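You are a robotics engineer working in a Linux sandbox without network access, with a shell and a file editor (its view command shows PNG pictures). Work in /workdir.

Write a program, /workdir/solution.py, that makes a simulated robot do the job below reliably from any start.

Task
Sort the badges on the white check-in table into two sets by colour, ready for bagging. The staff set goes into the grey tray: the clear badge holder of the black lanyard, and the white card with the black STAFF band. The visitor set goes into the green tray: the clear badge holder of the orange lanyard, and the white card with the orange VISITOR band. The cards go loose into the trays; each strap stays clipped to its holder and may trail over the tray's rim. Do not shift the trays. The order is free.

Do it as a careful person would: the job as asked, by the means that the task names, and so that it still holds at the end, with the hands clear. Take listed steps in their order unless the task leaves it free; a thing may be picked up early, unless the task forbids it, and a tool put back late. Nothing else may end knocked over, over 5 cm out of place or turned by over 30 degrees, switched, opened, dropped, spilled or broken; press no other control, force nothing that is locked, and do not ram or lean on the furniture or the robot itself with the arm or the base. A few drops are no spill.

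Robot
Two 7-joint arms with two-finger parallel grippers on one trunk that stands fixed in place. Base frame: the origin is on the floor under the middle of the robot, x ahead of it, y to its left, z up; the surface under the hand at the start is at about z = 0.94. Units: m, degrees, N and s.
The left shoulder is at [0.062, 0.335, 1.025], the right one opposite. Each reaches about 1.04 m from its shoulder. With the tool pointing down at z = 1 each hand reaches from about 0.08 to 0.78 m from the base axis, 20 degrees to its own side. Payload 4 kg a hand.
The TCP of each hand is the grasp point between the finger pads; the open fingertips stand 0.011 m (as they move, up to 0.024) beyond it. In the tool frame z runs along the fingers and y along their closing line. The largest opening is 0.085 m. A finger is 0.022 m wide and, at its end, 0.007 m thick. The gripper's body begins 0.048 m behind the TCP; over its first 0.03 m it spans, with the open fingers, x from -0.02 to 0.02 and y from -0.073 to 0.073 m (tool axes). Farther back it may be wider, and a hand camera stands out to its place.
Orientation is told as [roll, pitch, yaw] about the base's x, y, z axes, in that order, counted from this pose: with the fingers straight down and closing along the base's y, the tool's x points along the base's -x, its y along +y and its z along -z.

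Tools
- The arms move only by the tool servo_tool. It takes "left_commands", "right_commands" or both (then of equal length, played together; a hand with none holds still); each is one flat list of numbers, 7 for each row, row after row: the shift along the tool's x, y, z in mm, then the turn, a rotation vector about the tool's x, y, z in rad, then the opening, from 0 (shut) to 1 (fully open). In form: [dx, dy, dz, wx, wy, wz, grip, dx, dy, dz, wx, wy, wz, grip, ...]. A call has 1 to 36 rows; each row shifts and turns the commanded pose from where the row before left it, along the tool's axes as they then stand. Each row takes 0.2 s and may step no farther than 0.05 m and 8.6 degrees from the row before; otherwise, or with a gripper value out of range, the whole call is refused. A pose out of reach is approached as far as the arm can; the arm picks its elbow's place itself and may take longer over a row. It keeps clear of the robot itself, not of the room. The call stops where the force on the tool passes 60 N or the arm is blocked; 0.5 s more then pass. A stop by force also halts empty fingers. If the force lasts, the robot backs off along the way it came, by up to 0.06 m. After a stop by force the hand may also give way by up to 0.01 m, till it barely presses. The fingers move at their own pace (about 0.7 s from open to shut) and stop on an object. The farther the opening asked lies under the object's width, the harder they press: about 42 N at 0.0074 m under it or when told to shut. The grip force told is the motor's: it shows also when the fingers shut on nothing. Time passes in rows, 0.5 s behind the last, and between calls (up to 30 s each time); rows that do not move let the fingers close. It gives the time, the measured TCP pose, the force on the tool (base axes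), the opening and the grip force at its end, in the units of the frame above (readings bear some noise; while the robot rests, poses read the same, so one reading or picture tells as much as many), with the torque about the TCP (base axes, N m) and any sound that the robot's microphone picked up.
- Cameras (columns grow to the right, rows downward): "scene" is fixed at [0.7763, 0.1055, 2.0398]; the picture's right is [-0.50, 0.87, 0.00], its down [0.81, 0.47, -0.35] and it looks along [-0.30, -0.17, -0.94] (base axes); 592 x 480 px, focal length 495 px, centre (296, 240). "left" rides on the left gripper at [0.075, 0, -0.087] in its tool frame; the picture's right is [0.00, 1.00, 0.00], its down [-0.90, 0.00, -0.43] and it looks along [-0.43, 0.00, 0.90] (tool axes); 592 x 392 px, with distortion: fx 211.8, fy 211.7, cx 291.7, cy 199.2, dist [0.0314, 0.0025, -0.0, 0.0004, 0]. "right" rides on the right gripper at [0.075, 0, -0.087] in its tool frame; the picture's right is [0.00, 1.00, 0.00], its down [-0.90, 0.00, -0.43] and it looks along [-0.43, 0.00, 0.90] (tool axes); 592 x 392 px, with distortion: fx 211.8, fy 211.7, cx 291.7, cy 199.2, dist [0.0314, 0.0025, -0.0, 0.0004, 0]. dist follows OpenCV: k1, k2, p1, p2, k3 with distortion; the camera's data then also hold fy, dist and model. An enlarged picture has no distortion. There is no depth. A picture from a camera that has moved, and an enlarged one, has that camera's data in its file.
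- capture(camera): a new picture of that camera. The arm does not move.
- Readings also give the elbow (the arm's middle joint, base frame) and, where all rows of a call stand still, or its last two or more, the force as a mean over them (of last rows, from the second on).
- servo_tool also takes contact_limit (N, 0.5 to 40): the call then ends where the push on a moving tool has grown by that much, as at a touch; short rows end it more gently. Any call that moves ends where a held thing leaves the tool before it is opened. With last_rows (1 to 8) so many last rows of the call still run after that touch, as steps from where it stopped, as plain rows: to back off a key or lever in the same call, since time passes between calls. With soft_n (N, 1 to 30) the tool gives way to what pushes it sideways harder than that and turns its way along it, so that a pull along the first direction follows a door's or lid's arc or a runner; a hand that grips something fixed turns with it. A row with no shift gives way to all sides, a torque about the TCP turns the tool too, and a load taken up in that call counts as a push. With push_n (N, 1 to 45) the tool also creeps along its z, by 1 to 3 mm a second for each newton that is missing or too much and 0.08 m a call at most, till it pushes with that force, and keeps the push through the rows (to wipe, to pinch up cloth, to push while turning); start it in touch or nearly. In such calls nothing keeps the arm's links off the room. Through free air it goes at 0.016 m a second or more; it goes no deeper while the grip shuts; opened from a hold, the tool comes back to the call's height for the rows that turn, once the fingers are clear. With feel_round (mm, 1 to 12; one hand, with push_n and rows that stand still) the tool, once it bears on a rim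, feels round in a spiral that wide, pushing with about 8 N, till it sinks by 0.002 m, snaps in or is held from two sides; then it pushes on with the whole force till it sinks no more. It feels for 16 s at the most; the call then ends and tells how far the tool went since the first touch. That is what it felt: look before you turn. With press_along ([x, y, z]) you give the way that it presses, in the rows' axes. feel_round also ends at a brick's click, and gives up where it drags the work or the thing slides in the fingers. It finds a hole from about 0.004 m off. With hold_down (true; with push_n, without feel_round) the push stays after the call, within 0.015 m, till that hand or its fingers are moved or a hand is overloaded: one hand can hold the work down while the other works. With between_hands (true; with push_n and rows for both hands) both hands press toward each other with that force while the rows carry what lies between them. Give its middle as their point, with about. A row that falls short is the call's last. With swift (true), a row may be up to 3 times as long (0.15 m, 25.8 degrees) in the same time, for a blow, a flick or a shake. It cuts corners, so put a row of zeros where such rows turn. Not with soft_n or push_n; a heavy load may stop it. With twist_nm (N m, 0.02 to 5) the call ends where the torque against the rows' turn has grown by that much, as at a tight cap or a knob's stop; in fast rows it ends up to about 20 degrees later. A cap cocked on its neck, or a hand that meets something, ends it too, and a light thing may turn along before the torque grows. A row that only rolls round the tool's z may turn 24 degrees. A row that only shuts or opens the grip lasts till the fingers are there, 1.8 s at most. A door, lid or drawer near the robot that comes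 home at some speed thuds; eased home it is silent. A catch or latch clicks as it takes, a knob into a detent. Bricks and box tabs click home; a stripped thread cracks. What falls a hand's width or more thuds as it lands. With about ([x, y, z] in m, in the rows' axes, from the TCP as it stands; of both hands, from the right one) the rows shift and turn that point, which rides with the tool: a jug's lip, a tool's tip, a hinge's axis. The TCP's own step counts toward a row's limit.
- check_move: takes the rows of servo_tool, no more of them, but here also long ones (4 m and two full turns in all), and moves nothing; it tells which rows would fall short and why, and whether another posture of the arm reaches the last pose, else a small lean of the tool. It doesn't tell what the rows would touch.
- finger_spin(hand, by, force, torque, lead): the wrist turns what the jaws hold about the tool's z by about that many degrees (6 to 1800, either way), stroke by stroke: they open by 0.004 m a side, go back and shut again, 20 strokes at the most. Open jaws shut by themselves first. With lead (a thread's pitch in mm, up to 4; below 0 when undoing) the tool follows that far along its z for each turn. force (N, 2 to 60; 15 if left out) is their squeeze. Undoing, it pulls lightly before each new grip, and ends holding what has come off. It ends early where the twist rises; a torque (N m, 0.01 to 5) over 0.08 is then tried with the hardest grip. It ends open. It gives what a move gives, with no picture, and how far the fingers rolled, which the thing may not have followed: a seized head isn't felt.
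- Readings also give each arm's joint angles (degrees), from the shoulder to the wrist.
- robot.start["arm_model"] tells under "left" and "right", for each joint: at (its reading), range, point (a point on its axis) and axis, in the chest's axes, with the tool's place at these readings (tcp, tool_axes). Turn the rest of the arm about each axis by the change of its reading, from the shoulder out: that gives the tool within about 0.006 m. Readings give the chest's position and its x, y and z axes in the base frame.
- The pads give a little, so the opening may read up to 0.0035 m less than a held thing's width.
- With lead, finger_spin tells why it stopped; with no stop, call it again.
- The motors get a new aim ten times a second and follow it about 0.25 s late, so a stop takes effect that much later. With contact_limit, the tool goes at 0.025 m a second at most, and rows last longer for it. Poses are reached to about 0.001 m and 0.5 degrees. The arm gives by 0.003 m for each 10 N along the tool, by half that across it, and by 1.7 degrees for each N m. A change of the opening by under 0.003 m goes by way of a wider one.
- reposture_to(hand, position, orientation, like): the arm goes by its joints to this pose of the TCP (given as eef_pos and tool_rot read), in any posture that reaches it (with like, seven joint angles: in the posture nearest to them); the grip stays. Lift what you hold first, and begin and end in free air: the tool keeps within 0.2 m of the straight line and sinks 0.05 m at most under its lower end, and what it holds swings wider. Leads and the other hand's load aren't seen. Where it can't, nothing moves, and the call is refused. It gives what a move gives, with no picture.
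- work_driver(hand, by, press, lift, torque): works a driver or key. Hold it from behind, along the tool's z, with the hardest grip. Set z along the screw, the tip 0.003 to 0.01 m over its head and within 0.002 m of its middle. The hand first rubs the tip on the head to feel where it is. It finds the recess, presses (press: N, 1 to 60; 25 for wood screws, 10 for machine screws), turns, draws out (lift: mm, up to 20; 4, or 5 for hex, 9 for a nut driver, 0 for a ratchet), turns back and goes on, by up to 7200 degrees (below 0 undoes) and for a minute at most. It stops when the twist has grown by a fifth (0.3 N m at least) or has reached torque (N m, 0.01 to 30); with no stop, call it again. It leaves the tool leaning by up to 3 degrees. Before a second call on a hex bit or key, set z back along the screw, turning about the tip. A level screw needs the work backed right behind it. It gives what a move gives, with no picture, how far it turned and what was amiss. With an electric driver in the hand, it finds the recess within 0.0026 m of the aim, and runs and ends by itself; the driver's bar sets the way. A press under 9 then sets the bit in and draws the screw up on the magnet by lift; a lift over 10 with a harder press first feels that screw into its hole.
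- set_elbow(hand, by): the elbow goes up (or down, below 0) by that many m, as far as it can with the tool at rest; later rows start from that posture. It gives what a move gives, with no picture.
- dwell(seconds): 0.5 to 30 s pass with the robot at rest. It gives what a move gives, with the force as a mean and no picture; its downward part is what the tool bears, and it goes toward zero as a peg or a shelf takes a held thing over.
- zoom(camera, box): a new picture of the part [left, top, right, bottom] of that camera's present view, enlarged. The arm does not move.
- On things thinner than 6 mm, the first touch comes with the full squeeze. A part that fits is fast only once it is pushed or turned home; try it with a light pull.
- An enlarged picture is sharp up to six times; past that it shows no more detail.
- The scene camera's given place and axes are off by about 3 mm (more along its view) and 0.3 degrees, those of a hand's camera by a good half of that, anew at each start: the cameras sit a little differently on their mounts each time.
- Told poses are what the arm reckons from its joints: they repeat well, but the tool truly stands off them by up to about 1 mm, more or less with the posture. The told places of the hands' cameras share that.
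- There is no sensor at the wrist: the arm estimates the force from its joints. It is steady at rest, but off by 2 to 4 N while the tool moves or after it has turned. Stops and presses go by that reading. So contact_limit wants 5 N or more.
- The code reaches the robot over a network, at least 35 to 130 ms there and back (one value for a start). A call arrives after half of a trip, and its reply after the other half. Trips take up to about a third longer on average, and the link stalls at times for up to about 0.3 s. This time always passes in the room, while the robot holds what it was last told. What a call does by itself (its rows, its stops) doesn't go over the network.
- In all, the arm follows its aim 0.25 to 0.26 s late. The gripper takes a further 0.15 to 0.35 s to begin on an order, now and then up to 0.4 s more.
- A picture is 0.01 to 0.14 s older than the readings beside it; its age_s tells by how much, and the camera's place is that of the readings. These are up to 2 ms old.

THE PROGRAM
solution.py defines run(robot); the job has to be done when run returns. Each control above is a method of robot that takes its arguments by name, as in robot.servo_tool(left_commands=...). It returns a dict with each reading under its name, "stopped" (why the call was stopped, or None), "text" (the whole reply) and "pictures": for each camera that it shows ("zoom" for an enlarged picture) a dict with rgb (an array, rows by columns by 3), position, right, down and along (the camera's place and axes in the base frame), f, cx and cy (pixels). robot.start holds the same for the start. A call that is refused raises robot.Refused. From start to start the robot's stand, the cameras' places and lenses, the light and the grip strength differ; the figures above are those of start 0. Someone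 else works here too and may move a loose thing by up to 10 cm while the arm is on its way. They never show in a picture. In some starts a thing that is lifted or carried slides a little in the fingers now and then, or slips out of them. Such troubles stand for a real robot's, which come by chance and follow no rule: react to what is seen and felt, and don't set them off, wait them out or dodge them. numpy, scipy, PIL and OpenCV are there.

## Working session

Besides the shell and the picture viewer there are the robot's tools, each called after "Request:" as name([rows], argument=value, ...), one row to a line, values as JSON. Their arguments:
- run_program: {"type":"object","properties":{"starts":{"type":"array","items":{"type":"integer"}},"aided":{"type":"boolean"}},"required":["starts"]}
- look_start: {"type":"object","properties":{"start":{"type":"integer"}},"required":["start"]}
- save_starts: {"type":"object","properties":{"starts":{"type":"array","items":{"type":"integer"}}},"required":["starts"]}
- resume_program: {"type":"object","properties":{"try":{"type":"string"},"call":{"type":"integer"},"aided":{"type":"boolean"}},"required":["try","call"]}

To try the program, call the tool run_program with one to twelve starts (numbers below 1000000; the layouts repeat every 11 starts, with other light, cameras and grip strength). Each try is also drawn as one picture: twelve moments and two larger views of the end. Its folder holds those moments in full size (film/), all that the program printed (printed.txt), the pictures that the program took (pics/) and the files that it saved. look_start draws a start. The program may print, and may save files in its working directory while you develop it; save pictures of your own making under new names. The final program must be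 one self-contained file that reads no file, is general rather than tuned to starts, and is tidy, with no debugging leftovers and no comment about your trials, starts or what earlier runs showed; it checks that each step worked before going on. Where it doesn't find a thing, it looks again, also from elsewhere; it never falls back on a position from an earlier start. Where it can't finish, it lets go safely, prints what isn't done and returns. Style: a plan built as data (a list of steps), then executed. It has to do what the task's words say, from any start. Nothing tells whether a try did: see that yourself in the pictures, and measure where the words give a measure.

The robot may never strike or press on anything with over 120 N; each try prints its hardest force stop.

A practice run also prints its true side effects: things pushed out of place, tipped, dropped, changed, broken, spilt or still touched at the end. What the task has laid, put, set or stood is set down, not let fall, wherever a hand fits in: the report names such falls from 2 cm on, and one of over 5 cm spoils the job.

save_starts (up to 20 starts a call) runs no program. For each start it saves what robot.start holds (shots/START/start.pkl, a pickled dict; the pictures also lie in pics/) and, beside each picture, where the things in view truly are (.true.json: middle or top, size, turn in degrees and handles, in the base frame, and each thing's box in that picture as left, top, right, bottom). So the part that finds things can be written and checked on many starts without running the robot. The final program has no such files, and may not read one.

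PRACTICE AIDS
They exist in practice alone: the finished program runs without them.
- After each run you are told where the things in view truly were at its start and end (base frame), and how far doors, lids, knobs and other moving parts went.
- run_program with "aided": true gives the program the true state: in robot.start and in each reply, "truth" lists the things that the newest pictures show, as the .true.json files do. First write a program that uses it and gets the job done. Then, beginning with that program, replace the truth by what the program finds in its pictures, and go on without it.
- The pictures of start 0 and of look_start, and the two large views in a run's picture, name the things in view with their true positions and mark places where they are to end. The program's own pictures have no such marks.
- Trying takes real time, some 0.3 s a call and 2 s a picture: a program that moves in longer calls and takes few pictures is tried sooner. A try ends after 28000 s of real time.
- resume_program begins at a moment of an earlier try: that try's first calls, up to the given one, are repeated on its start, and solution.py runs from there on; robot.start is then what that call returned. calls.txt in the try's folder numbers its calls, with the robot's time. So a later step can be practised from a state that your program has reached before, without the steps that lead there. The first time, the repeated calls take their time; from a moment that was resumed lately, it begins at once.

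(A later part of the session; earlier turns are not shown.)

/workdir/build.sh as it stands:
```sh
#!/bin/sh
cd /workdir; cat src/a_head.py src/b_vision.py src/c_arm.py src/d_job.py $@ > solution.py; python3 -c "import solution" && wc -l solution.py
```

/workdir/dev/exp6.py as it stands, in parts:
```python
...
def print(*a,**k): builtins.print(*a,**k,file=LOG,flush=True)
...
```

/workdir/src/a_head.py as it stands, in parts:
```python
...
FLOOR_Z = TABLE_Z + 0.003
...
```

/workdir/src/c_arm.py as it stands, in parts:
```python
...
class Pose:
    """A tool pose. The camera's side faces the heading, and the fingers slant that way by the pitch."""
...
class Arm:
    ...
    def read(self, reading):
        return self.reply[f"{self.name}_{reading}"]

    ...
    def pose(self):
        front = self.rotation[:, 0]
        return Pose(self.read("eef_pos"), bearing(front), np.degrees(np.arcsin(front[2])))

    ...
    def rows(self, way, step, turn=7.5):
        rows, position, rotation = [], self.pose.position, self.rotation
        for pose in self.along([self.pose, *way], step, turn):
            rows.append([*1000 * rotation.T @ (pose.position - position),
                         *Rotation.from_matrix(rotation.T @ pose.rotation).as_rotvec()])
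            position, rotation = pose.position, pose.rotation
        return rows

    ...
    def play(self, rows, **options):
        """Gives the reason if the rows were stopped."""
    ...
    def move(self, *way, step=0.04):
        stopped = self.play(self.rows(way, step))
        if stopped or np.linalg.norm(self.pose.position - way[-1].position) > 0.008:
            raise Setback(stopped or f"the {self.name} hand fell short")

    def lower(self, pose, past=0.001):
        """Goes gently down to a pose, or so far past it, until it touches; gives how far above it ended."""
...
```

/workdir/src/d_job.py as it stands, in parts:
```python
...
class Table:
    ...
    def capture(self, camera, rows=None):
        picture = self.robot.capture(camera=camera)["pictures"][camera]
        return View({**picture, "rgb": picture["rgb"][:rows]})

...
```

```bash
cd /workdir && cat src/c_arm.py
```

```text
# ---------------------------------------------------------------- arms

DOWN = np.diag([-1.0, 1.0, -1.0])
FULL_OPENING = 0.085
FULL_SQUEEZE = 0.0074
FINGER_HALF = 0.011
WRIST_TO_TCP = 0.31
WRIST_REACH = (0.265, 0.722)
MOST_TWIST = 165
MOST_ROWS = 36


def tip_reach(opening):
    """How far the fingertips stand beyond the TCP."""
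    return np.interp(opening, [0, 0.054, 0.072, FULL_OPENING], [0.024, 0.0202, 0.016, 0.011])


class Pose:
    """A tool pose. The camera's side faces the heading, and the fingers slant that way by the pitch."""

    def __init__(self, position, heading, pitch):
        self.position, self.heading, self.pitch = np.array(position, float), heading, pitch
        self.rotation = Rotation.from_euler("yz", [pitch, heading + 180], degrees=True).as_matrix() @ DOWN

    def at_height(self, z):
        return Pose([*self.position[:2], z], self.heading, self.pitch)

    def hand_points(self, opening):
        """Points on the outside of the fingers and of the gripper's body."""
        z = np.arange(tip_reach(opening), -0.16, -0.005)
        x = np.interp(z, [-0.085, -0.075, -0.04, -0.02], [0.042, 0.02, 0.02, FINGER_HALF])
        y = np.interp(z, [-0.1, -0.078, -0.04, -0.015, 0], [0.042, 0.073, 0.073, opening / 2 + 0.012, opening / 2 + 0.007])
        ring = [np.c_[a * x, b * y, z] for a, b in product((-1, 1), (-1, 0, 1))]
        return self.position + np.vstack(ring) @ self.rotation.T


class Arm:
    def __init__(self, robot, name):
        self.robot, self.name, self.side = robot, name, 1 if name == "left" else -1
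        self.shoulder = np.add(robot.start["chest position"], [0.062, 0.335 * self.side, 0])
        self.reply, self.opening, self.strength, self.parked = robot.start, FULL_OPENING, None, False

    def read(self, reading):
        return self.reply[f"{self.name}_{reading}"]

    @property
    def rotation(self):
        return Rotation.from_euler("xyz", self.read("tool_rot"), degrees=True).as_matrix() @ DOWN

    @property
    def pose(self):
        front = self.rotation[:, 0]
        return Pose(self.read("eef_pos"), bearing(front), np.degrees(np.arcsin(front[2])))

    def wrist(self, pose):
        return pose.position - WRIST_TO_TCP * pose.rotation[:, 2] - self.shoulder

    def twist(self, pose):
        """About how far the last joint is turned from the middle of its range."""
        return wrap(pose.heading - bearing(self.wrist(pose)))

    def along(self, way, step, turn):
        """Poses along a way, turning so that the last joint never passes its stop."""
        for start, end in zip(way, way[1:]):
            first, last = (np.r_[pose.position, bearing(self.wrist(pose)) + self.twist(pose), pose.pitch]
                           for pose in (start, end))
            change = last - first
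            count = int(np.ceil(max(np.linalg.norm(change[:3]) / step, np.abs(change[3:]).sum() / turn, 1)))
            for values in np.linspace(first, last, count + 1)[1:]:
                yield Pose(values[:3], *values[3:])

    def rows(self, way, step, turn=7.5):
        rows, position, rotation = [], self.pose.position, self.rotation
        for pose in self.along([self.pose, *way], step, turn):
            rows.append([*1000 * rotation.T @ (pose.position - position),
                         *Rotation.from_matrix(rotation.T @ pose.rotation).as_rotvec()])
            position, rotation = pose.position, pose.rotation
        return rows

    def commands(self, rows):
        return {f"{self.name}_commands": [float(value) for row in rows for value in (*row, self.opening / FULL_OPENING)]}

    def play(self, rows, **options):
        """Gives the reason if the rows were stopped."""
        self.parked = False
        for first in range(0, len(rows), MOST_ROWS):
            self.reply = self.robot.servo_tool(**self.commands(rows[first:first + MOST_ROWS]), **options)
            if self.reply["stopped"]:
                return self.reply["stopped"]
        return None

    def can_follow(self, way):
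        for pose in self.along([way[0], *way], 0.03, 15):
            if not WRIST_REACH[0] < np.linalg.norm(self.wrist(pose)) < WRIST_REACH[1] or abs(self.twist(pose)) > MOST_TWIST:
                return False
        answer = self.robot.check_move(**self.commands(self.rows(way, 0.15, 45)[:MOST_ROWS]))
        return f"{self.name} hand would fall short" not in answer

    def move(self, *way, step=0.04):
        stopped = self.play(self.rows(way, step))
        if stopped or np.linalg.norm(self.pose.position - way[-1].position) > 0.008:
            raise Setback(stopped or f"the {self.name} hand fell short")

    def lower(self, pose, past=0.001):
        """Goes gently down to a pose, or so far past it, until it touches; gives how far above it ended."""
        for _ in range(2):
            if np.linalg.norm(self.pose.position - pose.position) > 0.012:
                self.play(self.rows([pose.at_height(pose.position[2] + 0.008)], 0.005), contact_limit=8)
            self.play(self.rows([pose.at_height(pose.position[2] - past)], 0.002), contact_limit=6)
            if self.pose.position[2] < pose.position[2] + 0.003:
                break
        return self.pose.position[2] - pose.position[2]

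    def set_jaws(self, opening, push=None):
        """With a push, the fingertips stay pressed on the surface while they move."""
        self.opening = float(np.clip(opening, 0, FULL_OPENING))
        options = {"push_n": push, "press_along": (-self.rotation[2]).tolist()} if push else {}
        for _ in range(2):
            if not self.play(np.zeros((9 if push else 5, 6)), **options):
                break

    def squeeze(self, width, force, push=None):
        self.set_jaws(width - FULL_SQUEEZE * min(1, force / self.strength), push)

    def holds(self, kind):
        return (abs(self.read("width") - 2 * HALF_SIZE[kind][1]) < 0.004
                and self.read("width") > self.opening and self.read("gripper_force") > 0.9)

    def measure_strength(self):
        self.opening = 0
        self.play(np.zeros((8, 6)))
        self.strength = max(self.read("gripper_force"), 8)
        self.set_jaws(FULL_OPENING)

    def park(self):
        """Takes the hand up and out to the side, clear of the scene camera's view."""
        if self.parked:
            return
        if self.pose.position[2] < 1.1:
            self.play(self.rows([self.pose.at_height(1.07)], 0.02))
            inward = (self.shoulder - self.pose.position) * [0.15, 0.15, 0] * (np.linalg.norm(self.wrist(self.pose)) > 0.6)
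            self.play(self.rows([Pose(self.pose.position + inward, self.pose.heading, self.pose.pitch).at_height(1.13)], 0.04))
        self.reply = self.robot.reposture_to(
            hand=self.name, position=[0.28, 0.61 * self.side, 1.15], orientation=[0, 0, wrap(180 + 50 * self.side)],
            like=[-50, 5, 0, 80, 0, 95, 0])
        self.parked = True
```

```bash
cd /workdir && cat src/d_job.py; cat dev/harness.py dev/lg.sh dev/sub.py dev/x1.py
```

```text
# ---------------------------------------------------------------- grips and ways

SURVEY_AREA = lattice(0.12, 1.06, -0.56, 0.56, 0.02)
LOOKOUTS = ((0.23, 10), (0.35, 25), (0.5, 25), (0.62, 35))
APPROACH_Z = TABLE_Z + 0.14
HOVER_Z = TABLE_Z + 0.07
CARRY_Z = TABLE_Z + 0.033
SKIM_Z = TABLE_Z + 0.014
CROSSING_Z = {"card": RIM_Z + 0.015, "holder": RIM_Z + 0.04}
RUN_IN = {"card": 0.02, "holder": 0.035}
PITCHES = (25, 20, 30, 17, 35, 38)
OPENING = {"card": 0.066, "holder": FULL_OPENING}
HELD_WIDTH = {"card": 0.0526, "holder": 0.072}
TIP_FORCES = {"card": (3.6, 3.0, 4.2, 3.4), "holder": (13, 10)}
EDGE_FORCE = 10
EDGE_INSET, EDGE_BEHIND, EDGE_DEPTH = 0.015, 0.036, 0.006
SLOTS = {"lengthwise": {"card": (0.063, 0), "holder": (-0.034, 0)},
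         "crosswise": {"card": (0.01, 0.038), "holder": (0.008, -0.034)}}


class Grip(namedtuple("Grip", "arm kind pitch behind depth")):
    """Fingers on a thing's long sides, their low corners so far behind its middle and so deep under it."""

    def pose(self, frame, z):
        """The tool's pose with the thing at this frame and the low corners at height z."""
        reach, (cos, sin) = tip_reach(2 * HALF_SIZE[self.kind][1]), unit(self.pitch)
        xy = frame.to_base([FINGER_HALF * cos - reach * sin - self.behind, 0])
        return Pose([*xy, z + reach * cos + FINGER_HALF * sin], frame.yaw, self.pitch)

    @property
    def held_at(self):
        """The frame of the thing in the fingers, as the arm stands now."""
        here = Frame(self.arm.pose.position[:2], self.arm.pose.heading)
        return here.moved(-here.to_local(self.pose(here, TABLE_Z).position[:2])[0])

    def run_in(self, frame):
        """Where the way down to a place begins. It slants, so that a hanging hook trails and props nothing up."""
        return self.pose(frame.moved(-RUN_IN[self.kind]), CROSSING_Z[self.kind])


class Berth:
    """A thing's place in a tray, entered from the side that faces the arm."""

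    def __init__(self, tray, grip):
        outward = bearing(tray.xy - grip.arm.shoulder[:2])
        turn = min((0, 90, 180, 270), key=lambda turn: abs(wrap(tray.yaw + turn - outward)))
        crosswise = turn % 180 != 0
        self.grip, self.tray = grip, tray.moved(turn=turn)
        self.half = HALF_SIZE["tray"][::-1] if crosswise else HALF_SIZE["tray"]
        self.offset = SLOTS["crosswise" if crosswise else "lengthwise"][grip.kind]

    @property
    def slot(self):
        return self.tray.moved(*self.offset)

    @property
    def gate(self):
        """Where the thing is still just short of the near wall."""
        return self.tray.moved(-self.half[0] - HALF_SIZE[self.grip.kind][0] - 0.025, self.offset[1])

    def way_from(self, frame, trays):
        """The low way while no tray is near, the place where it ends, and the way from there over the rim."""
        grip, high, foot = self.grip, CROSSING_Z[self.grip.kind], self.gate.moved(-0.05)
        line = np.linspace(frame.xy, foot.xy, 30)
        if all(tray.outside("tray", line).min() > 0.095 for tray in trays):
            low = [grip.pose(frame, CARRY_Z), grip.pose(foot, CARRY_Z)]
            return low, foot, [grip.pose(self.gate, high), grip.run_in(self.slot)]
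        return [], frame, [grip.pose(frame, high), grip.run_in(self.slot)]


# ---------------------------------------------------------------- what is where

class Table:
    """The places of the trays, the table's near edge and the items, as last seen."""

    def __init__(self, robot, arms):
        self.robot, self.arms = robot, arms
        self.scene, self.edge, self.trays, self.items = None, None, {}, {}
        self.delivered = set()

    def capture(self, camera, rows=None):
        picture = self.robot.capture(camera=camera)["pictures"][camera]
        return View({**picture, "rgb": picture["rgb"][:rows]})

    def things_in(self, camera, whole):
        """Searches a camera's view in enlarged, overlapping tiles."""
        size = np.array(whole.channels.shape[1::-1])
        tiles = np.clip(np.round(whole.pixels(SURVEY_AREA, TABLE_Z) / size * 4), 1, 3)
        wanted = whole.sample(SURVEY_AREA, TABLE_Z)[..., SEEN] > 0.99
        if self.edge:
            wanted &= self.edge.to_local(SURVEY_AREA)[..., 0] > -0.01
        things = []
        for tile in np.unique(tiles[wanted], axis=0):
            box = [int(end) for end in (*size * (tile - 1) / 4, *size * (tile + 1) / 4)]
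            view = View(self.robot.zoom(camera=camera, box=box)["pictures"]["zoom"], whole.table)
            view.expose_like(whole, SURVEY_AREA)
            for kind in SCORES:
                things += find_things(view, kind, SURVEY_AREA[wanted & (tiles == tile).all(-1)])
        return distinct(things)

    def identify(self, thing):
        """Goes by colour, except in a tray that has been served: its wall may hide a strap."""
        for item in self.delivered:
            if item.kind == thing.kind == "holder" and self.trays[item.tray].outside("tray", thing.frame.xy) < 0:
                return item
        colour = "orange" if thing.orangeness > 0 else "black"
        return next(item for item in ITEMS if (item.kind, item.colour) == (thing.kind, colour))

    def survey(self, item):
        """Looks with the scene camera, then with the hands until the item, the trays and the edge are found."""
        self.scene, self.items = self.capture("scene"), {}
        self.edge = find_edge(self.scene, Frame([0.3, 0], 0), 0.2, 0.4) or self.edge
        self.note_trays(self.scene)
        self.note_items("scene", self.scene)
        for arm in self.arms:
            for x, pitch in LOOKOUTS:
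                if item in self.items and self.edge and len(self.trays) == 2:
                    break
                arm.move(Pose([x, 0.2 * arm.side, TABLE_Z + 0.29], 0, pitch))
                view = self.capture(arm.name, rows=ROWS_ABOVE_FINGERS)
                self.edge = self.edge or find_edge(view, Frame([0.3, view.eye[1]], 0), 0.15, 0.25)
                self.note_trays(view)
                self.note_items(arm.name, view)
            arm.park()

    def note_trays(self, view):
        for colour in {item.tray for item in ITEMS}:
            tray = find_tray(view, colour)
            if tray:
                self.trays[colour] = tray

    def note_items(self, camera, view):
        for thing in self.things_in(camera, view):
            self.items.setdefault(self.identify(thing), thing.frame)

    def in_tray(self, item):
        return (item in self.items and item.tray in self.trays
                and self.trays[item.tray].outside("tray", self.items[item].to_base(corners(item.kind))).max() < 0.002)

    def juts_out(self, card):
        """Whether both fingers find room beyond the table's edge at this card's rear end."""
        fingers = card.to_base([[-EDGE_BEHIND, side * OPENING["card"] / 2] for side in (-1, 1)])
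        return self.edge.to_local(fingers)[:, 0].max() < -0.013

    def has_room(self, grip, frame):
        """Whether a fingertip lands on the table there and the hand stays off the trays' walls."""
        hand = grip.pose(frame, TABLE_Z).hand_points(OPENING[grip.kind])
        tips, low = hand[hand[:, 2] < TABLE_Z + 0.012, :2], hand[hand[:, 2] < RIM_Z + 0.005, :2]
        return ((grip.depth or self.edge.to_local(tips)[:, 0].max() > 0.025)
                and all((np.sign(tray.outside("tray", frame.xy)) * tray.outside("tray", low)).min() > 0.01
                        for tray in self.trays.values()))

    def free_edge_spots(self, item):
        """Bare places along the edge, those nearest to the item first."""
        frame = self.items[item]
        for shift in sorted(np.arange(-0.3, 0.31, 0.02), key=abs):
            spot = self.edge.moved(v=self.edge.to_local(frame.xy)[1] + shift)
            room = spot.to_base(lattice(0.01, 0.095, -0.055, 0.055, 0.005))
            colour = self.scene.sample(room, TABLE_Z)
            taken = (colour[..., LIGHT] < -0.7) | is_orange(colour) | (colour[..., SEEN] < 0.99)
            for other, place in self.items.items():
                taken |= place.outside(other.kind, room) < 0.005
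            if not taken[frame.outside(item.kind, room) > 0.006].any():
                yield spot


# ---------------------------------------------------------------- the steps

class Job:
    """The steps of the plan. Each one checks its outcome and raises Setback if that is amiss."""

    def __init__(self, robot):
        self.arms = [Arm(robot, "left"), Arm(robot, "right")]
        self.table = Table(robot, self.arms)
        self.grip, self.berth, self.refuge = None, None, None
        self.fresh, self.done, self.setbacks = False, set(), Counter()

    def prepare(self, _):
        for arm in self.arms:
            arm.measure_strength()
            arm.park()

    def locate(self, item):
        if not self.fresh or item not in self.table.items:
            for arm in self.arms:
                arm.park()
            self.table.survey(item)
        self.fresh = self.table.in_tray(item) or (item in self.done and item not in self.table.items)
        if self.fresh:
            self.done.add(item)
            return
        self.done.discard(item)
        if item not in self.table.items or item.tray not in self.table.trays or not self.table.edge:
            raise Setback("it, its tray or the table's edge is nowhere to be seen")

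    def lay_at_edge(self, item):
        """Lays a card so that its rear end juts out; without a place for that it stays where it is."""
        card = self.table.items[item]
        if any(map(self.table.juts_out, (card, card.moved(turn=180)))) or self.setbacks[item] >= MOST_SETBACKS - 2:
            return
        grip, frame, spot = next(self.ways_to_edge(item), (None, None, None))
        if not grip:
            return
        arm = grip.arm
        arm.opening = OPENING["card"]
        arm.move(grip.pose(spot, APPROACH_Z), grip.pose(spot.moved(-0.02), HOVER_Z + 0.02))
        spot = find_edge(self.table.capture(arm.name, ROWS_ABOVE_FINGERS), spot, 0.025, 0.1)
        if not spot or abs(wrap(spot.yaw - self.table.edge.yaw)) > 4:
            raise Setback("the hand's camera does not show the table's edge")
        self.table.edge = spot
        frame = self.take(grip, frame)
        short = spot.moved(EDGE_INSET + 0.03)
        self.convey(grip.pose(frame, SKIM_Z), grip.pose(short, SKIM_Z))
        shift = card_shift(self.table.capture(arm.name), short, SKIM_Z + THICKNESS["card"])
        if shift is None:
            raise Setback("it does not sit well between the fingers")
        rest = spot.moved(EDGE_INSET - shift)
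        self.convey(grip.pose(rest, TABLE_Z + 0.005), step=0.01)
        arm.lower(grip.pose(rest, TABLE_Z))
        self.release()
        self.table.items[item] = spot.moved(EDGE_INSET)

    def pick_up(self, item):
        grips = [entry for arm in self.arms_for(item) for entry in self.grips_on(arm, item.kind, self.table.items[item])]
        grip, frame = next(self.ways_to_tray(item, grips), (None, None))
        if not grip:
            raise Setback("no hand has the room and the reach to take it to its tray")
        if grip.arm.parked:
            for arm in self.arms:
                arm.park()
            grip.arm.move(grip.pose(frame, APPROACH_Z))
        self.table.items[item] = self.take(grip, frame)

    def carry(self, item):
        """Brings the item over its place, where the hand's camera checks how the tray stands."""
        grip, frame, before = self.grip, self.table.items[item], None
        for _ in range(3):
            self.table.note_trays(self.table.capture("scene"))
            tray = self.table.trays[item.tray]
            self.berth = berth = Berth(tray, grip)
            low, foot, high = berth.way_from(frame, self.table.trays.values())
            if low:
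                self.convey(*low)
            self.refuge = foot
            self.convey(*high)
            seen = find_rim(self.table.capture(grip.arm.name), berth.tray, berth.half, grip.arm.pose.position[:2])
            if seen or (before and np.linalg.norm(tray.xy - before.xy) < 0.006):
                berth.tray = seen or berth.tray
                self.table.trays[item.tray] = Frame(berth.tray.xy, tray.yaw)
                self.convey(grip.run_in(berth.slot))
                return
            frame, before = berth.gate.moved(-0.06), tray
            self.convey(grip.run_in(frame))
        raise Setback("its tray is not where it was seen")

    def lay_down(self, item):
        if self.grip.arm.lower(self.grip.pose(self.berth.slot, FLOOR_Z)) > 0.012:
            raise Setback("the hand was stopped above the tray's floor")
        self.release()
        self.table.delivered.add(item)

    def confirm(self, item):
        arm = self.berth.grip.arm
        arm.move(self.berth.grip.pose(self.berth.slot, HOVER_Z + 0.01), step=0.02)
        frame = find_near(self.table.capture(arm.name), item.kind, self.berth.slot)
        self.table.items = {item: frame} if frame else {}
        if not self.table.in_tray(item):
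            raise Setback("it does not show where it was laid")
        self.done.add(item)

    def withdraw(self, _=None):
        """Sets down whatever is still held and takes the hands clear."""
        self.fresh = False
        if self.grip:
            grip, arm = self.grip, self.grip.arm
            if self.refuge and arm.holds(grip.kind):
                above = grip.run_in(self.refuge)
                arm.play(arm.rows([arm.pose.at_height(above.position[2]), above], 0.02))
            if arm.holds(grip.kind):
                arm.lower(grip.pose(self.refuge or grip.held_at, TABLE_Z))
            self.release()
        for arm in self.arms:
            arm.park()

    # parts that several steps share

    def grips_on(self, arm, kind, frame):
        """Grips that have room at a thing, each with its frame turned to the hand's heading; best first."""
        options = []
        holds = [(0, 0), (0.02, 0), (-0.02, 0)] + [(EDGE_BEHIND, EDGE_DEPTH)] * (kind == "card")
        for turn, pitch, (behind, depth) in product((0, 180), PITCHES, holds):
            grip, end = Grip(arm, kind, pitch, behind, depth), frame.moved(turn=turn)
            if (not depth or self.table.juts_out(end)) and self.table.has_room(grip, end):
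                awkward = turn if kind == "holder" else abs(arm.twist(grip.pose(end, TABLE_Z))) > 105
                options.append(((-depth, awkward, abs(behind), PITCHES.index(pitch)), grip, end))
        return [option[1:] for option in sorted(options, key=lambda option: option[0])]

    def arms_for(self, item):
        return sorted(self.arms, key=lambda arm: np.linalg.norm(arm.shoulder[:2] - self.table.trays[item.tray].xy))

    def ways_to_tray(self, item, grips):
        for grip, frame in grips:
            low, _, high = Berth(self.table.trays[item.tray], grip).way_from(frame, self.table.trays.values())
            if grip.arm.can_follow([grip.pose(frame, HOVER_Z), grip.pose(frame, TABLE_Z - 0.01), *low, *high]):
                yield grip, frame

    def ways_to_edge(self, item):
        """Fingertip grips and spots at the edge from which the same arm can go on to the tray."""
        arm = self.arms_for(item)[0]
        grips = self.grips_on(arm, "card", self.table.items[item])
        for spot in self.table.free_edge_spots(item):
            rest = spot.moved(EDGE_INSET - 0.005)
            if any(self.ways_to_tray(item, [(grip, end) for grip, end in self.grips_on(arm, "card", rest) if grip.depth])):
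                for grip, frame in grips:
                    if arm.can_follow([grip.pose(frame, HOVER_Z), grip.pose(frame, TABLE_Z - 0.01), grip.pose(rest, TABLE_Z)]):
                        yield grip, frame, spot

    def take(self, grip, frame):
        """Aims with the hand's camera, grips and lifts a little; gives the place that it lifted from."""
        arm, kind = grip.arm, grip.kind
        arm.opening = OPENING[kind]
        for force in (EDGE_FORCE,) if grip.depth else TIP_FORCES[kind]:
            arm.move(grip.pose(frame, HOVER_Z))
            frame = find_near(self.table.capture(arm.name), kind, frame)
            if not frame:
                raise Setback("it is no longer where it was seen")
            if all(tray.outside("tray", frame.xy) > 0.1 for tray in self.table.trays.values()):
                arm.move(grip.pose(frame, TABLE_Z + 0.03), grip.pose(frame, TABLE_Z + 0.008), step=0.02)
            else:
                arm.move(grip.pose(frame, HOVER_Z))
            gap = arm.lower(grip.pose(frame, TABLE_Z - grip.depth), past=0.001 if grip.depth else 0.012)
            if gap > (0.003 if grip.depth else 0.007):
                raise Setback("the fingers met something on their way down")
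            self.grip, self.refuge = grip, None
            arm.squeeze(HELD_WIDTH[kind], force, push=None if grip.depth else 7)
            if not arm.play(arm.rows([grip.pose(frame, TABLE_Z + 0.012)], 0.002)) and arm.holds(kind):
                return frame
            self.release()
        raise Setback("the fingers got no hold of it")

    def convey(self, *way, step=0.025):
        self.grip.arm.move(*way, step=step)
        if not self.grip.arm.holds(self.grip.kind):
            raise Setback("it slipped from the fingers")

    def release(self):
        arm, kind, self.grip = self.grip.arm, self.grip.kind, None
        arm.set_jaws(OPENING[kind] - 0.002)
        arm.play(arm.rows([arm.pose.at_height(arm.pose.position[2] + 0.02)], 0.01))


# ---------------------------------------------------------------- the plan

MOST_SETBACKS = 7
Step = namedtuple("Step", "action item")
ROUTINES = {
    "card": (Job.locate, Job.lay_at_edge, Job.pick_up, Job.carry, Job.lay_down, Job.confirm),
    "holder": (Job.locate, Job.pick_up, Job.carry, Job.lay_down, Job.confirm),
}


def steps_for(item):
    return [Step(action, item) for action in ROUTINES[item.kind]]


def build_plan():
    """The cards go first, before any strap trails across them. The second round checks and mends."""
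    sorting = [step for item in ITEMS for step in steps_for(item)]
    return [Step(Job.prepare, None), *sorting, *sorting, Step(Job.withdraw, None)]


def run(robot):
    job, plan = Job(robot), build_plan()
    while plan:
        action, item = plan.pop(0)
        if job.setbacks[item] >= MOST_SETBACKS or (item in job.done and action is not Job.locate):
            continue
        try:
            action(job, item)
        except (Setback, robot.Refused) as setback:
            print(f"{item.name if item else 'arms'}, {action.__name__}: {setback}")
            job.withdraw()
            if item:
                job.setbacks[item] += 1
                plan = steps_for(item) + list(dropwhile(lambda step: step.item == item, plan))
    for item in ITEMS:
        if item not in job.done:
            print(f"Not done: the {item.name} is not in the {item.tray} tray.")


_run = run
def run(robot):
    import time, sys
    log = open('log.txt', 'w')
    def say(*a): print(*a, file=log, flush=True)
    def show(v):
        if isinstance(v, Frame): return f"F({v.xy[0]:.4f},{v.xy[1]:.4f},{v.yaw:.1f})"
        if isinstance(v, Thing): return f"{v.kind}{show(v.frame)} s{v.score:.2f} k{v.scale:.2f} o{v.orangeness:.2f}"
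        if isinstance(v, list): return ' | '.join(map(show, v))
        return str(v)
    def spy(f):
        def g(*a, **k):
            r = f(*a, **k); say('     ', f.__name__, [show(x) for x in a if isinstance(x, (Frame, str))], '->', show(r)); return r
        return g
    for n in ('find_near', 'card_shift', 'find_tray', 'find_edge', 'find_rim'): globals()[n] = spy(globals()[n])
    Table.things_in = spy(Table.things_in)
    class Proxy:
        n = 0
        def __getattr__(s, name):
            f = getattr(robot, name)
            if name in ('start', 'Refused'): return f
            def call(**k):
                r = f(**k); s.n += 1
                fr, names = sys._getframe(1), []
                while fr and fr.f_code.co_name != 'run': names.append(fr.f_code.co_name); fr = fr.f_back
                tag = f"{s.n} " + '>'.join(n for n in names[::-1] if n != 'play')
                h = k.get('hand') or ('left' if 'left_commands' in k else 'right')
                if name in ('servo_tool', 'reposture_to'):
                    say(tag, h[0], f"t{r['time']} p{r[h+'_eef_pos']} r{r[h+'_tool_rot']} F{r[h+'_contact_force']} w{r[h+'_width']} g{r[h+'_gripper_force']} q{np.round(r[h+'_joint angles']).astype(int).tolist()}", (r['stopped'] or '')[:110])
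                elif name == 'check_move': say(tag, h[0], str(r.get(h + ' hand would fall short', 'ok'))[:200])
                elif name == 'capture': say(tag, k['camera'], [(t['name'][:6], t['centre'], t['yaw'], t['tilt']) for t in r.get('truth', []) if any(w in t['name'] for w in ('card', 'holder', 'tray'))] or '')
                return r
            return call
    _run(Proxy()); say('cpu', time.process_time())
#!/bin/sh
sed 's/stopped in row \([0-9]*\) ([a-z]* hand): the force on the tool changed.*/TOUCH\1/; s/stopped in row \([0-9]*\) ([a-z]* hand): the held thing left.*/LOST\1/; s/, / /g; s/set_jaws//; s/lay_at_edge/edge/' | cut -c1-${1:-190}
def sub(path, pairs):
    s=open(path).read()
    for a,b in pairs:
        assert s.count(a)==1,(path,a,s.count(a))
        s=s.replace(a,b)
    open(path,'w').write(s)
def between(path,a,b,new):
    s=open(path).read(); i=s.index(a); j=s.index(b,i) if b else len(s)
    open(path,'w').write(s[:i]+new+s[j:])


def run(robot):
    L, R = Arm(robot, 'left'), Arm(robot, 'right')
    L.opening = 0.072 - 0.0074 * 13 / 31.7
    p = L.pose
    R.move(Pose([0.5, -0.2, 1.15], 90, 40), Pose([0.6, -0.04, 1.05], 90, 75))
    def look():
        r = robot.zoom(camera='right', box=[196, 60, 396, 200])
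        r2 = robot.capture(camera='right')
        print(np.round(L.pose.position, 3), L.read('contact_force'), [(t['name'][:6], t['centre'], t.get('tilt')) for t in r2['truth'] if t['centre'][1] > 0.1 and 'card' not in t['name'] and 'sign' not in t['name']])
    look()
    for k in (0.3, 0.5, 0.65, 0.8, 0.9):
        L.play(L.rows([Pose(p.position + k * np.array([0.035, 0, -0.079]), p.heading, p.pitch)], 0.005), contact_limit=8); look()
```

```bash
cd /workdir && ./build.sh && ls runs runs/012_start22 runs/012_start22/pics && cat runs/012_start22/printed.txt | cut -c1-400; cat dev/sheet.py
```

```text
943 solution.py
runs:
002_start0
003_start0
004_start0
005_start0
006_start0
007_start2
008_start1
008_start2
008_start3
009_start10
009_start11
009_start4
009_start5
009_start6
009_start7
009_start8
009_start9
010_start0
010_start4
010_start5
011_start20
011_start21
011_start22
011_start23
011_start24
011_start25
011_start26
011_start27
012_start22

runs/012_start22:
calls.txt
film
film.png
pics
printed.txt
solution.py

runs/012_start22/pics:
201_zoom.json
201_zoom.png
202_right.json
202_right.png
204_zoom.json
204_zoom.png
205_right.json
205_right.png
208_zoom.json
208_zoom.png
209_right.json
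209_right.png
211_zoom.json
211_zoom.png
212_right.json
212_right.png
214_zoom.json
214_zoom.png
215_right.json
215_right.png
217_zoom.json
217_zoom.png
218_right.json
218_right.png
[0.613 0.168 1.05 ] [-0.4, -2.3, 2.1] [('orange', [0.61, 0.167, 1.032], 0), ('return', [0.68, 0.17, 0.965], 0), ('snap h', [0.565, 0.168, 1.024], None), ('swivel', [0.565, 0.166, 1.003], None), ('tape c', [0.554, 0.162, 0.993], None)]
[0.623 0.168 1.026] [1.5, 1.2, 0.2] [('orange', [0.62, 0.167, 1.009], 0), ('return', [0.68, 0.17, 0.965], 0), ('snap h', [0.575, 0.169, 1.001], None), ('swivel', [0.574, 0.17, 0.98], None), ('tape c', [0.566, 0.167, 0.983], None)]
[0.631 0.167 1.01 ] [-1.6, -1.7, 2.1] [('orange', [0.628, 0.167, 0.993], 0), ('return', [0.68, 0.17, 0.965], 0), ('snap h', [0.582, 0.169, 0.985], None), ('swivel', [0.582, 0.17, 0.964], None), ('tape c', [0.574, 0.167, 0.968], None)]
[0.636 0.168 0.997] [-0.3, 1.0, -1.2] [('orange', [0.633, 0.168, 0.98], 6), ('return', [0.681, 0.169, 0.965], 0), ('snap h', [0.587, 0.17, 0.977], None), ('swivel', [0.585, 0.171, 0.956], None), ('tape c', [0.576, 0.166, 0.959], None)]
[0.641 0.168 0.987] [1.3, 2.2, 1.5] [('orange', [0.637, 0.168, 0.97], 13), ('return', [0.681, 0.169, 0.965], 0), ('snap h', [0.592, 0.169, 0.973], None), ('swivel', [0.588, 0.167, 0.952], None), ('tape c', [0.575, 0.162, 0.951], None)]
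[0.644 0.167 0.981] [-0.2, -0.2, 4.7] [('orange', [0.641, 0.167, 0.963], 20), ('return', [0.681, 0.169, 0.965], 0), ('snap h', [0.596, 0.168, 0.972], None), ('swivel', [0.589, 0.166, 0.952], None), ('tape c', [0.575, 0.162, 0.951], None)]
import sys,cv2,numpy as np,os
def sheet(files,out,cols=3,scale=1.0):
    ims=[]
    for f in files:
        im=cv2.imread(f); im=cv2.resize(im,None,fx=scale,fy=scale,interpolation=cv2.INTER_AREA)
        cv2.putText(im,os.path.basename(f)[:-4],(5,16),0,0.5,(0,255,255),1); ims.append(im)
    H=max(i.shape[0] for i in ims);W=max(i.shape[1] for i in ims)
    rows=(len(ims)+cols-1)//cols
    S=np.zeros((rows*H,cols*W,3),np.uint8)
    for k,i in enumerate(ims): S[k//cols*H:k//cols*H+i.shape[0],k%cols*W:k%cols*W+i.shape[1]]=i
    cv2.imwrite(out,S)
if __name__=='__main__':
    sheet(sys.argv[3:],'/workdir/viz/s.png',int(sys.argv[1]),float(sys.argv[2]))
```

```bash
cd /workdir && python3 dev/sheet.py 3 0.8 runs/012_start22/pics/*_zoom.png
```

```text
(no output)
```

View /workdir/viz/s.png

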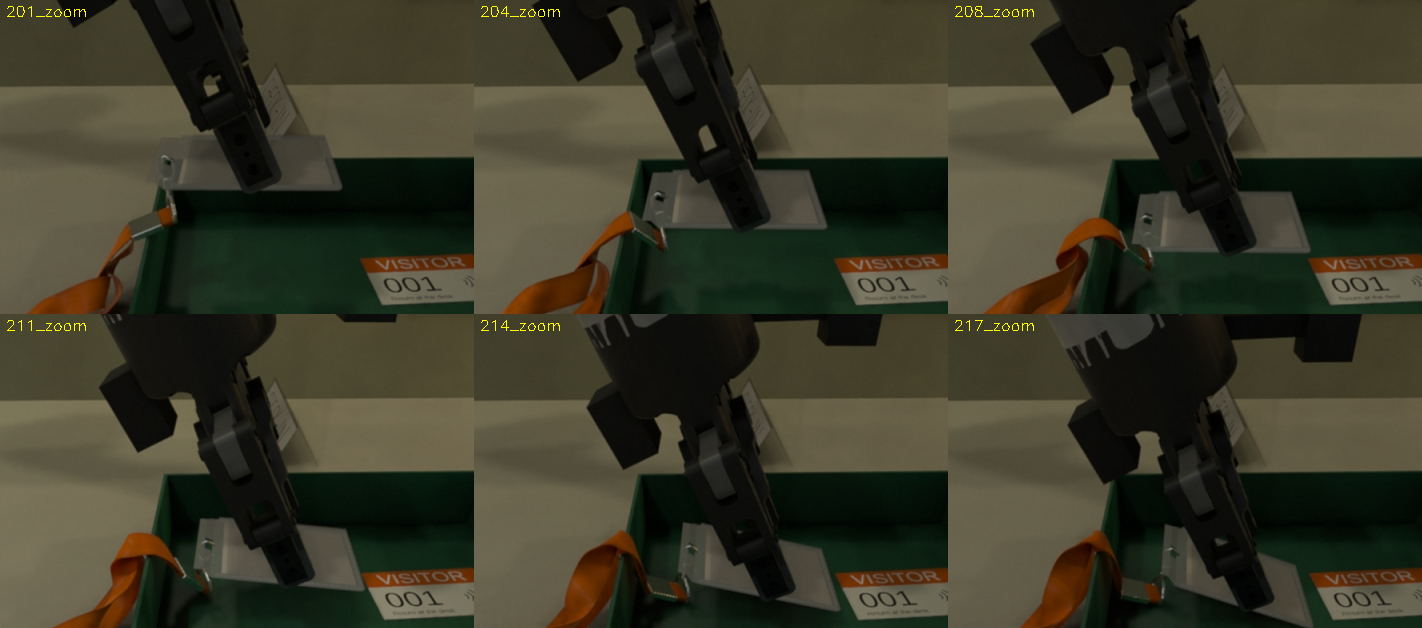

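```bash
cd /workdir && cat > dev/x2.py <<'EOF'


def run(robot):
    L, R = Arm(robot, 'left'), Arm(robot, 'right')
    L.opening = 0.072 - 0.0074 * 13 / 31.7
    p = L.pose
    R.move(Pose([0.5, -0.2, 1.15], 90, 40), Pose([0.6, -0.04, 1.05], 90, 75))
    def look():
        r = robot.zoom(camera='right', box=[196, 60, 396, 200])
        print(np.round(L.pose.position, 3), L.read('contact_force'), [(t['name'][:6], t['centre'], t.get('tilt')) for t in r['truth'] if t['centre'][1] > 0.1 and 'card' not in t['name'] and 'sign' not in t['name']])
    for u, h in ((0, 0.055), (0, 0.036), (0.012, 0.033), (0.024, 0.026), (0.032, 0.014), (0.035, 0.002)):
        L.play(L.rows([Pose(p.position + np.array([u, 0, FLOOR_Z + h - 1.03]), p.heading, p.pitch)], 0.005), contact_limit=8); look()
EOF
./build.sh dev/x2.py
```

```text
955 solution.py
```

Request:
resume_program(try="011_start22", call=167, aided=true)

```text
start 22: the program ran to its end; ended at 277 s after 13 calls; force stops 0; side effects: lanyard orange holder is still touched; picture: runs/013_start22/film.png
truly, at the start (base frame, m): long black lanyard's badge holder middle [0.476, -0.29, 0.942], turned -81.0 degrees; packed tray middle [0.77, -0.17, 0.965], turned 0.0 degrees; orange lanyard's badge holder middle [0.235, -0.03, 0.942], turned -180.0 degrees; returns tray middle [0.68, 0.17, 0.965], turned -90.0 degrees; access card middle [0.29, 0.1, 0.94], turned -90.0 degrees; access card middle [0.29, 0.22, 0.94], turned -90.0 degrees; orange lanyard middle [0.288, -0.139, 0.945], its own corners [[0.291, -0.094, 0.941], [0.31, -0.088, 0.943], [0.292, -0.094, 0.943], [0.31, -0.087, 0.941]], 76% lying open; tape crimp middle [0.296, -0.076, 0.943], turned to 8.8 degrees (shut -170.0, open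 170.0); swivel ring middle [0.289, -0.058, 0.944], turned to -0.0 degrees (shut 0.0, open 360.0); snap hook middle [0.283, -0.038, 0.943], turned to -71.0 degrees (shut -76.0, open 75.0); tape crimp middle [0.469, -0.197, 0.942], turned to -5.9 degrees (shut -170.0, open 170.0); swivel ring middle [0.469, -0.216, 0.943], turned to -0.0 degrees (shut 0.0, open 360.0); snap hook middle [0.469, -0.237, 0.943], turned to -9.3 degrees (shut -75.0, open 75.0); long black lanyard middle [0.576, -0.088, 0.943], its own corners [[0.479, -0.181, 0.941], [0.479, -0.181, 0.943], [0.459, -0.181, 0.943], [0.459, -0.181, 0.941]], 61% lying open
truly, at the end (base frame, m): long black lanyard's badge holder middle [0.777, -0.206, 0.945], turned 0.0 degrees; packed tray middle [0.77, -0.17, 0.965], turned 0.0 degrees; orange lanyard's badge holder middle [0.645, 0.167, 0.948], turned -2.0 degrees; returns tray middle [0.679, 0.17, 0.965], turned -90.0 degrees; access card middle [0.778, -0.131, 0.943], turned -180.0 degrees; access card middle [0.742, 0.169, 0.944], turned 3.0 degrees; snap hook middle [0.592, 0.17, 0.95], turned to -6.6 degrees (shut -76.0, open 75.0); swivel ring middle [0.572, 0.173, 0.946], turned to 179.4 degrees (shut 0.0, open 360.0); tape crimp middle [0.565, 0.174, 0.958], turned to 100.3 degrees (shut -170.0, open 170.0); long black lanyard middle [0.623, -0.109, 0.952], its own corners [[0.679, -0.21, 0.969], [0.68, -0.209, 0.97], [0.685, -0.229, 0.97], [0.684, -0.229, 0.969]], 54% lying open; orange lanyard middle [0.469, 0.096, 0.956], its own corners [[0.565, 0.164, 0.974], [0.567, 0.184, 0.974], [0.564, 0.164, 0.974], [0.568, 0.183, 0.974]], 65% lying open; check-in sign middle [0.67, 0.497, 0.961], turned -88.0 degrees
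truly, parts that move: tape crimp turns from -170 (shut) to 170 (open) degrees: 8.8 at the start, 8.8 to 8.8 on the way, 8.8 at the end; swivel ring turns from 0 (shut) to 360 (open) degrees: -0 at the start, -0 to -0 on the way, -0 at the end; snap hook turns from -76 (shut) to 75 (open) degrees: -71 at the start, -71 to -71 on the way, -71 at the end; tape crimp turns from -170 (shut) to 170 (open) degrees: -5.9 at the start, -5.9 to -5.9 on the way, -5.9 at the end; swivel ring turns from 0 (shut) to 360 (open) degrees: -0 at the start, -0 to -0 on the way, -0 at the end; snap hook turns from -75 (shut) to 75 (open) degrees: -9.3 at the start, -9.3 to -9.3 on the way, -9.3 at the end; snap hook turns from -76 (shut) to 75 (open) degrees: -75.9 at the start, -75.9 to -6.6 on the way, -6.6 at the end; tape crimp turns from -170 (shut) to 170 (open) degrees: 74.7 at the start, 74.7 to 157.2 on the way, 100.3 at the end
[0.612 0.167 1.018] [2.9, 2.2, 0.8] [('orange', [0.609, 0.167, 1.001], 0), ('return', [0.679, 0.17, 0.965], 0), ('snap h', [0.564, 0.168, 0.993], None), ('swivel', [0.565, 0.168, 0.972], None), ('tape c', [0.559, 0.168, 0.977], None)]
[0.613 0.168 0.998] [-1.2, -1.7, 2.2] [('orange', [0.61, 0.168, 0.981], 0), ('return', [0.679, 0.17, 0.965], 0), ('snap h', [0.565, 0.169, 0.973], None), ('swivel', [0.565, 0.169, 0.952], None), ('tape c', [0.559, 0.169, 0.958], None)]
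[0.626 0.168 0.996] [-0.3, 0.6, -1.0] [('orange', [0.622, 0.167, 0.978], 3), ('return', [0.679, 0.17, 0.965], 0), ('snap h', [0.577, 0.169, 0.973], None), ('swivel', [0.575, 0.169, 0.952], None), ('tape c', [0.571, 0.17, 0.958], None)]
[0.637 0.168 0.988] [1.4, 0.8, 0.2] [('orange', [0.634, 0.168, 0.971], 8), ('return', [0.679, 0.17, 0.965], 0), ('snap h', [0.585, 0.17, 0.97], None), ('swivel', [0.576, 0.171, 0.951], None), ('tape c', [0.571, 0.172, 0.959], None)]
[0.644 0.167 0.977] [-1.0, 0.0, 0.2] [('orange', [0.641, 0.167, 0.959], 8), ('return', [0.679, 0.17, 0.965], 0), ('snap h', [0.59, 0.17, 0.961], None), ('swivel', [0.573, 0.172, 0.949], None), ('tape c', [0.568, 0.173, 0.958], None)]
[0.648 0.168 0.965] [-0.3, -0.6, 0.9] [('orange', [0.645, 0.167, 0.948], 3), ('return', [0.679, 0.17, 0.965], 0), ('snap h', [0.592, 0.17, 0.95], None), ('swivel', [0.572, 0.173, 0.946], None), ('tape c', [0.565, 0.174, 0.958], None)]
```

```bash
cd /workdir && cat > dev/x2.py <<'EOF'


def run(robot):
    L, R = Arm(robot, 'left'), Arm(robot, 'right')
    L.opening = 0.072 - 0.0074 * 13 / 31.7
    p = L.pose
    def at(u, h, v=0): return Pose(p.position + np.array([u, v, FLOOR_Z + h - 1.03]), p.heading, p.pitch)
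    def look(tag):
        r = robot.capture(camera='left')
        t = [t for t in r['truth'] if 'orange' in t['name'] and 'holder' in t['name']]
        print(tag, np.round(L.pose.position - at(0, 0).position, 3), [(t['centre'], t.get('tilt')) for t in t], L.read('width'))
    for path in ([(0, 0.032), (0.043, 0.022)], [(0, 0.036), (0.043, 0.028)]):
        for u0, v in ((0, 0), (0.02, 0.02), (0.01, -0.02), (0.025, 0), (0.015, 0.01)):
            s = L.play(L.rows([at(u0, 0.087, v)] + [at(u0 + u, h, v) for u, h in path], 0.005), contact_limit=8)
            gap = L.lower(at(u0 + 0.035, 0, v))
            look(f'{path} {u0} {bool(s)} {gap:.4f}')
            L.move(at(u0 + 0.035, 0.02, v), at(0, 0.087), at(-0.05, 0.087), at(0, 0.087), step=0.02)
EOF
./build.sh dev/x2.py
```

```text
960 solution.py
```

Request:
resume_program(try="011_start22", call=167, aided=true)

```text
start 22: the program ran to its end; ended at 383 s after 52 calls; force stops 0; side effects: lanyard orange holder is still touched; picture: runs/014_start22/film.png
truly, at the start (base frame, m): long black lanyard's badge holder middle [0.476, -0.29, 0.942], turned -81.0 degrees; packed tray middle [0.77, -0.17, 0.965], turned 0.0 degrees; orange lanyard's badge holder middle [0.235, -0.03, 0.942], turned -180.0 degrees; returns tray middle [0.68, 0.17, 0.965], turned -90.0 degrees; access card middle [0.29, 0.1, 0.94], turned -90.0 degrees; access card middle [0.29, 0.22, 0.94], turned -90.0 degrees; orange lanyard middle [0.288, -0.139, 0.945], its own corners [[0.291, -0.094, 0.941], [0.31, -0.088, 0.943], [0.292, -0.094, 0.943], [0.31, -0.087, 0.941]], 76% lying open; tape crimp middle [0.296, -0.076, 0.943], turned to 8.8 degrees (shut -170.0, open 170.0); swivel ring middle [0.289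, -0.058, 0.944], turned to -0.0 degrees (shut 0.0, open 360.0); snap hook middle [0.283, -0.038, 0.943], turned to -71.0 degrees (shut -76.0, open 75.0); tape crimp middle [0.469, -0.197, 0.942], turned to -5.9 degrees (shut -170.0, open 170.0); swivel ring middle [0.469, -0.216, 0.943], turned to -0.0 degrees (shut 0.0, open 360.0); snap hook middle [0.469, -0.237, 0.943], turned to -9.3 degrees (shut -75.0, open 75.0); long black lanyard middle [0.576, -0.088, 0.943], its own corners [[0.479, -0.181, 0.941], [0.479, -0.181, 0.943], [0.459, -0.181, 0.943], [0.459, -0.181, 0.941]], 61% lying open
truly, at the end (base frame, m): long black lanyard's badge holder middle [0.778, -0.205, 0.945], turned 0.0 degrees; packed tray middle [0.77, -0.17, 0.965], turned 0.0 degrees; orange lanyard's badge holder middle [0.61, 0.168, 1.031], turned 0.0 degrees; returns tray middle [0.675, 0.171, 0.965], turned -91.0 degrees; access card middle [0.778, -0.131, 0.943], turned -180.0 degrees; access card middle [0.742, 0.168, 0.944], turned 2.0 degrees; snap hook middle [0.565, 0.168, 1.023], turned to 11.2 degrees (shut -76.0, open 75.0); tape crimp middle [0.566, 0.169, 0.983], turned to 9.6 degrees (shut -170.0, open 170.0); orange lanyard middle [0.491, 0.115, 0.955], its own corners [[0.56, 0.16, 0.967], [0.568, 0.179, 0.967], [0.562, 0.16, 0.967], [0.567, 0.179, 0.968]], 62% lying open; long black lanyard middle [0.623, -0.103, 0.953], its own corners [[0.675, -0.192, 0.963], [0.676, -0.192, 0.965], [0.675, -0.212, 0.965], [0.674, -0.212, 0.963]], 55% lying open; check-in sign middle [0.67, 0.497, 0.961], turned -88.0 degrees
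truly, parts that move: tape crimp turns from -170 (shut) to 170 (open) degrees: 8.8 at the start, 8.8 to 8.8 on the way, 8.8 at the end; swivel ring turns from 0 (shut) to 360 (open) degrees: -0 at the start, -0 to -0 on the way, -0 at the end; snap hook turns from -76 (shut) to 75 (open) degrees: -71 at the start, -71 to -71 on the way, -71 at the end; tape crimp turns from -170 (shut) to 170 (open) degrees: -5.9 at the start, -5.9 to -5.9 on the way, -5.9 at the end; swivel ring turns from 0 (shut) to 360 (open) degrees: -0 at the start, -0 to -0 on the way, -0 at the end; snap hook turns from -75 (shut) to 75 (open) degrees: -9.3 at the start, -9.3 to -9.3 on the way, -9.3 at the end; snap hook turns from -76 (shut) to 75 (open) degrees: -75.9 at the start, -75.9 to 19.5 on the way, 11.2 at the end; tape crimp turns from -170 (shut) to 170 (open) degrees: 74.7 at the start, -42.8 to 139.7 on the way, 9.6 at the end
[(0, 0.032), (0.043, 0.022)] 0 False -0.0002 [ 0.035 -0.    -0.   ] [([0.645, 0.167, 0.945], 1)] 0.072
[(0, 0.032), (0.043, 0.022)] 0.02 False 0.0002 [0.055 0.02  0.   ] [([0.665, 0.187, 0.945], 1)] 0.072
[(0, 0.032), (0.043, 0.022)] 0.01 False 0.0004 [ 0.045 -0.02   0.   ] [([0.655, 0.148, 0.945], 1)] 0.072
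[(0, 0.032), (0.043, 0.022)] 0.025 False 0.0005 [ 0.06 -0.    0.  ] [([0.67, 0.168, 0.945], 1)] 0.072
[(0, 0.032), (0.043, 0.022)] 0.015 False 0.0003 [0.049 0.01  0.   ] [([0.659, 0.177, 0.945], 1)] 0.072
[(0, 0.036), (0.043, 0.028)] 0 False 0.0141 [ 0.036 -0.001  0.014] [([0.646, 0.167, 0.959], 15)] 0.072
[(0, 0.036), (0.043, 0.028)] 0.02 False 0.0016 [0.055 0.02  0.002] [([0.665, 0.188, 0.945], 1)] 0.0715
[(0, 0.036), (0.043, 0.028)] 0.01 False 0.0014 [ 0.045 -0.021  0.001] [([0.655, 0.147, 0.945], 0)] 0.072
[(0, 0.036), (0.043, 0.028)] 0.025 False 0.0015 [ 0.06  -0.001  0.001] [([0.67, 0.167, 0.945], 1)] 0.072
[(0, 0.036), (0.043, 0.028)] 0.015 False 0.0015 [0.05  0.01  0.001] [([0.66, 0.177, 0.945], 1)] 0.072
```

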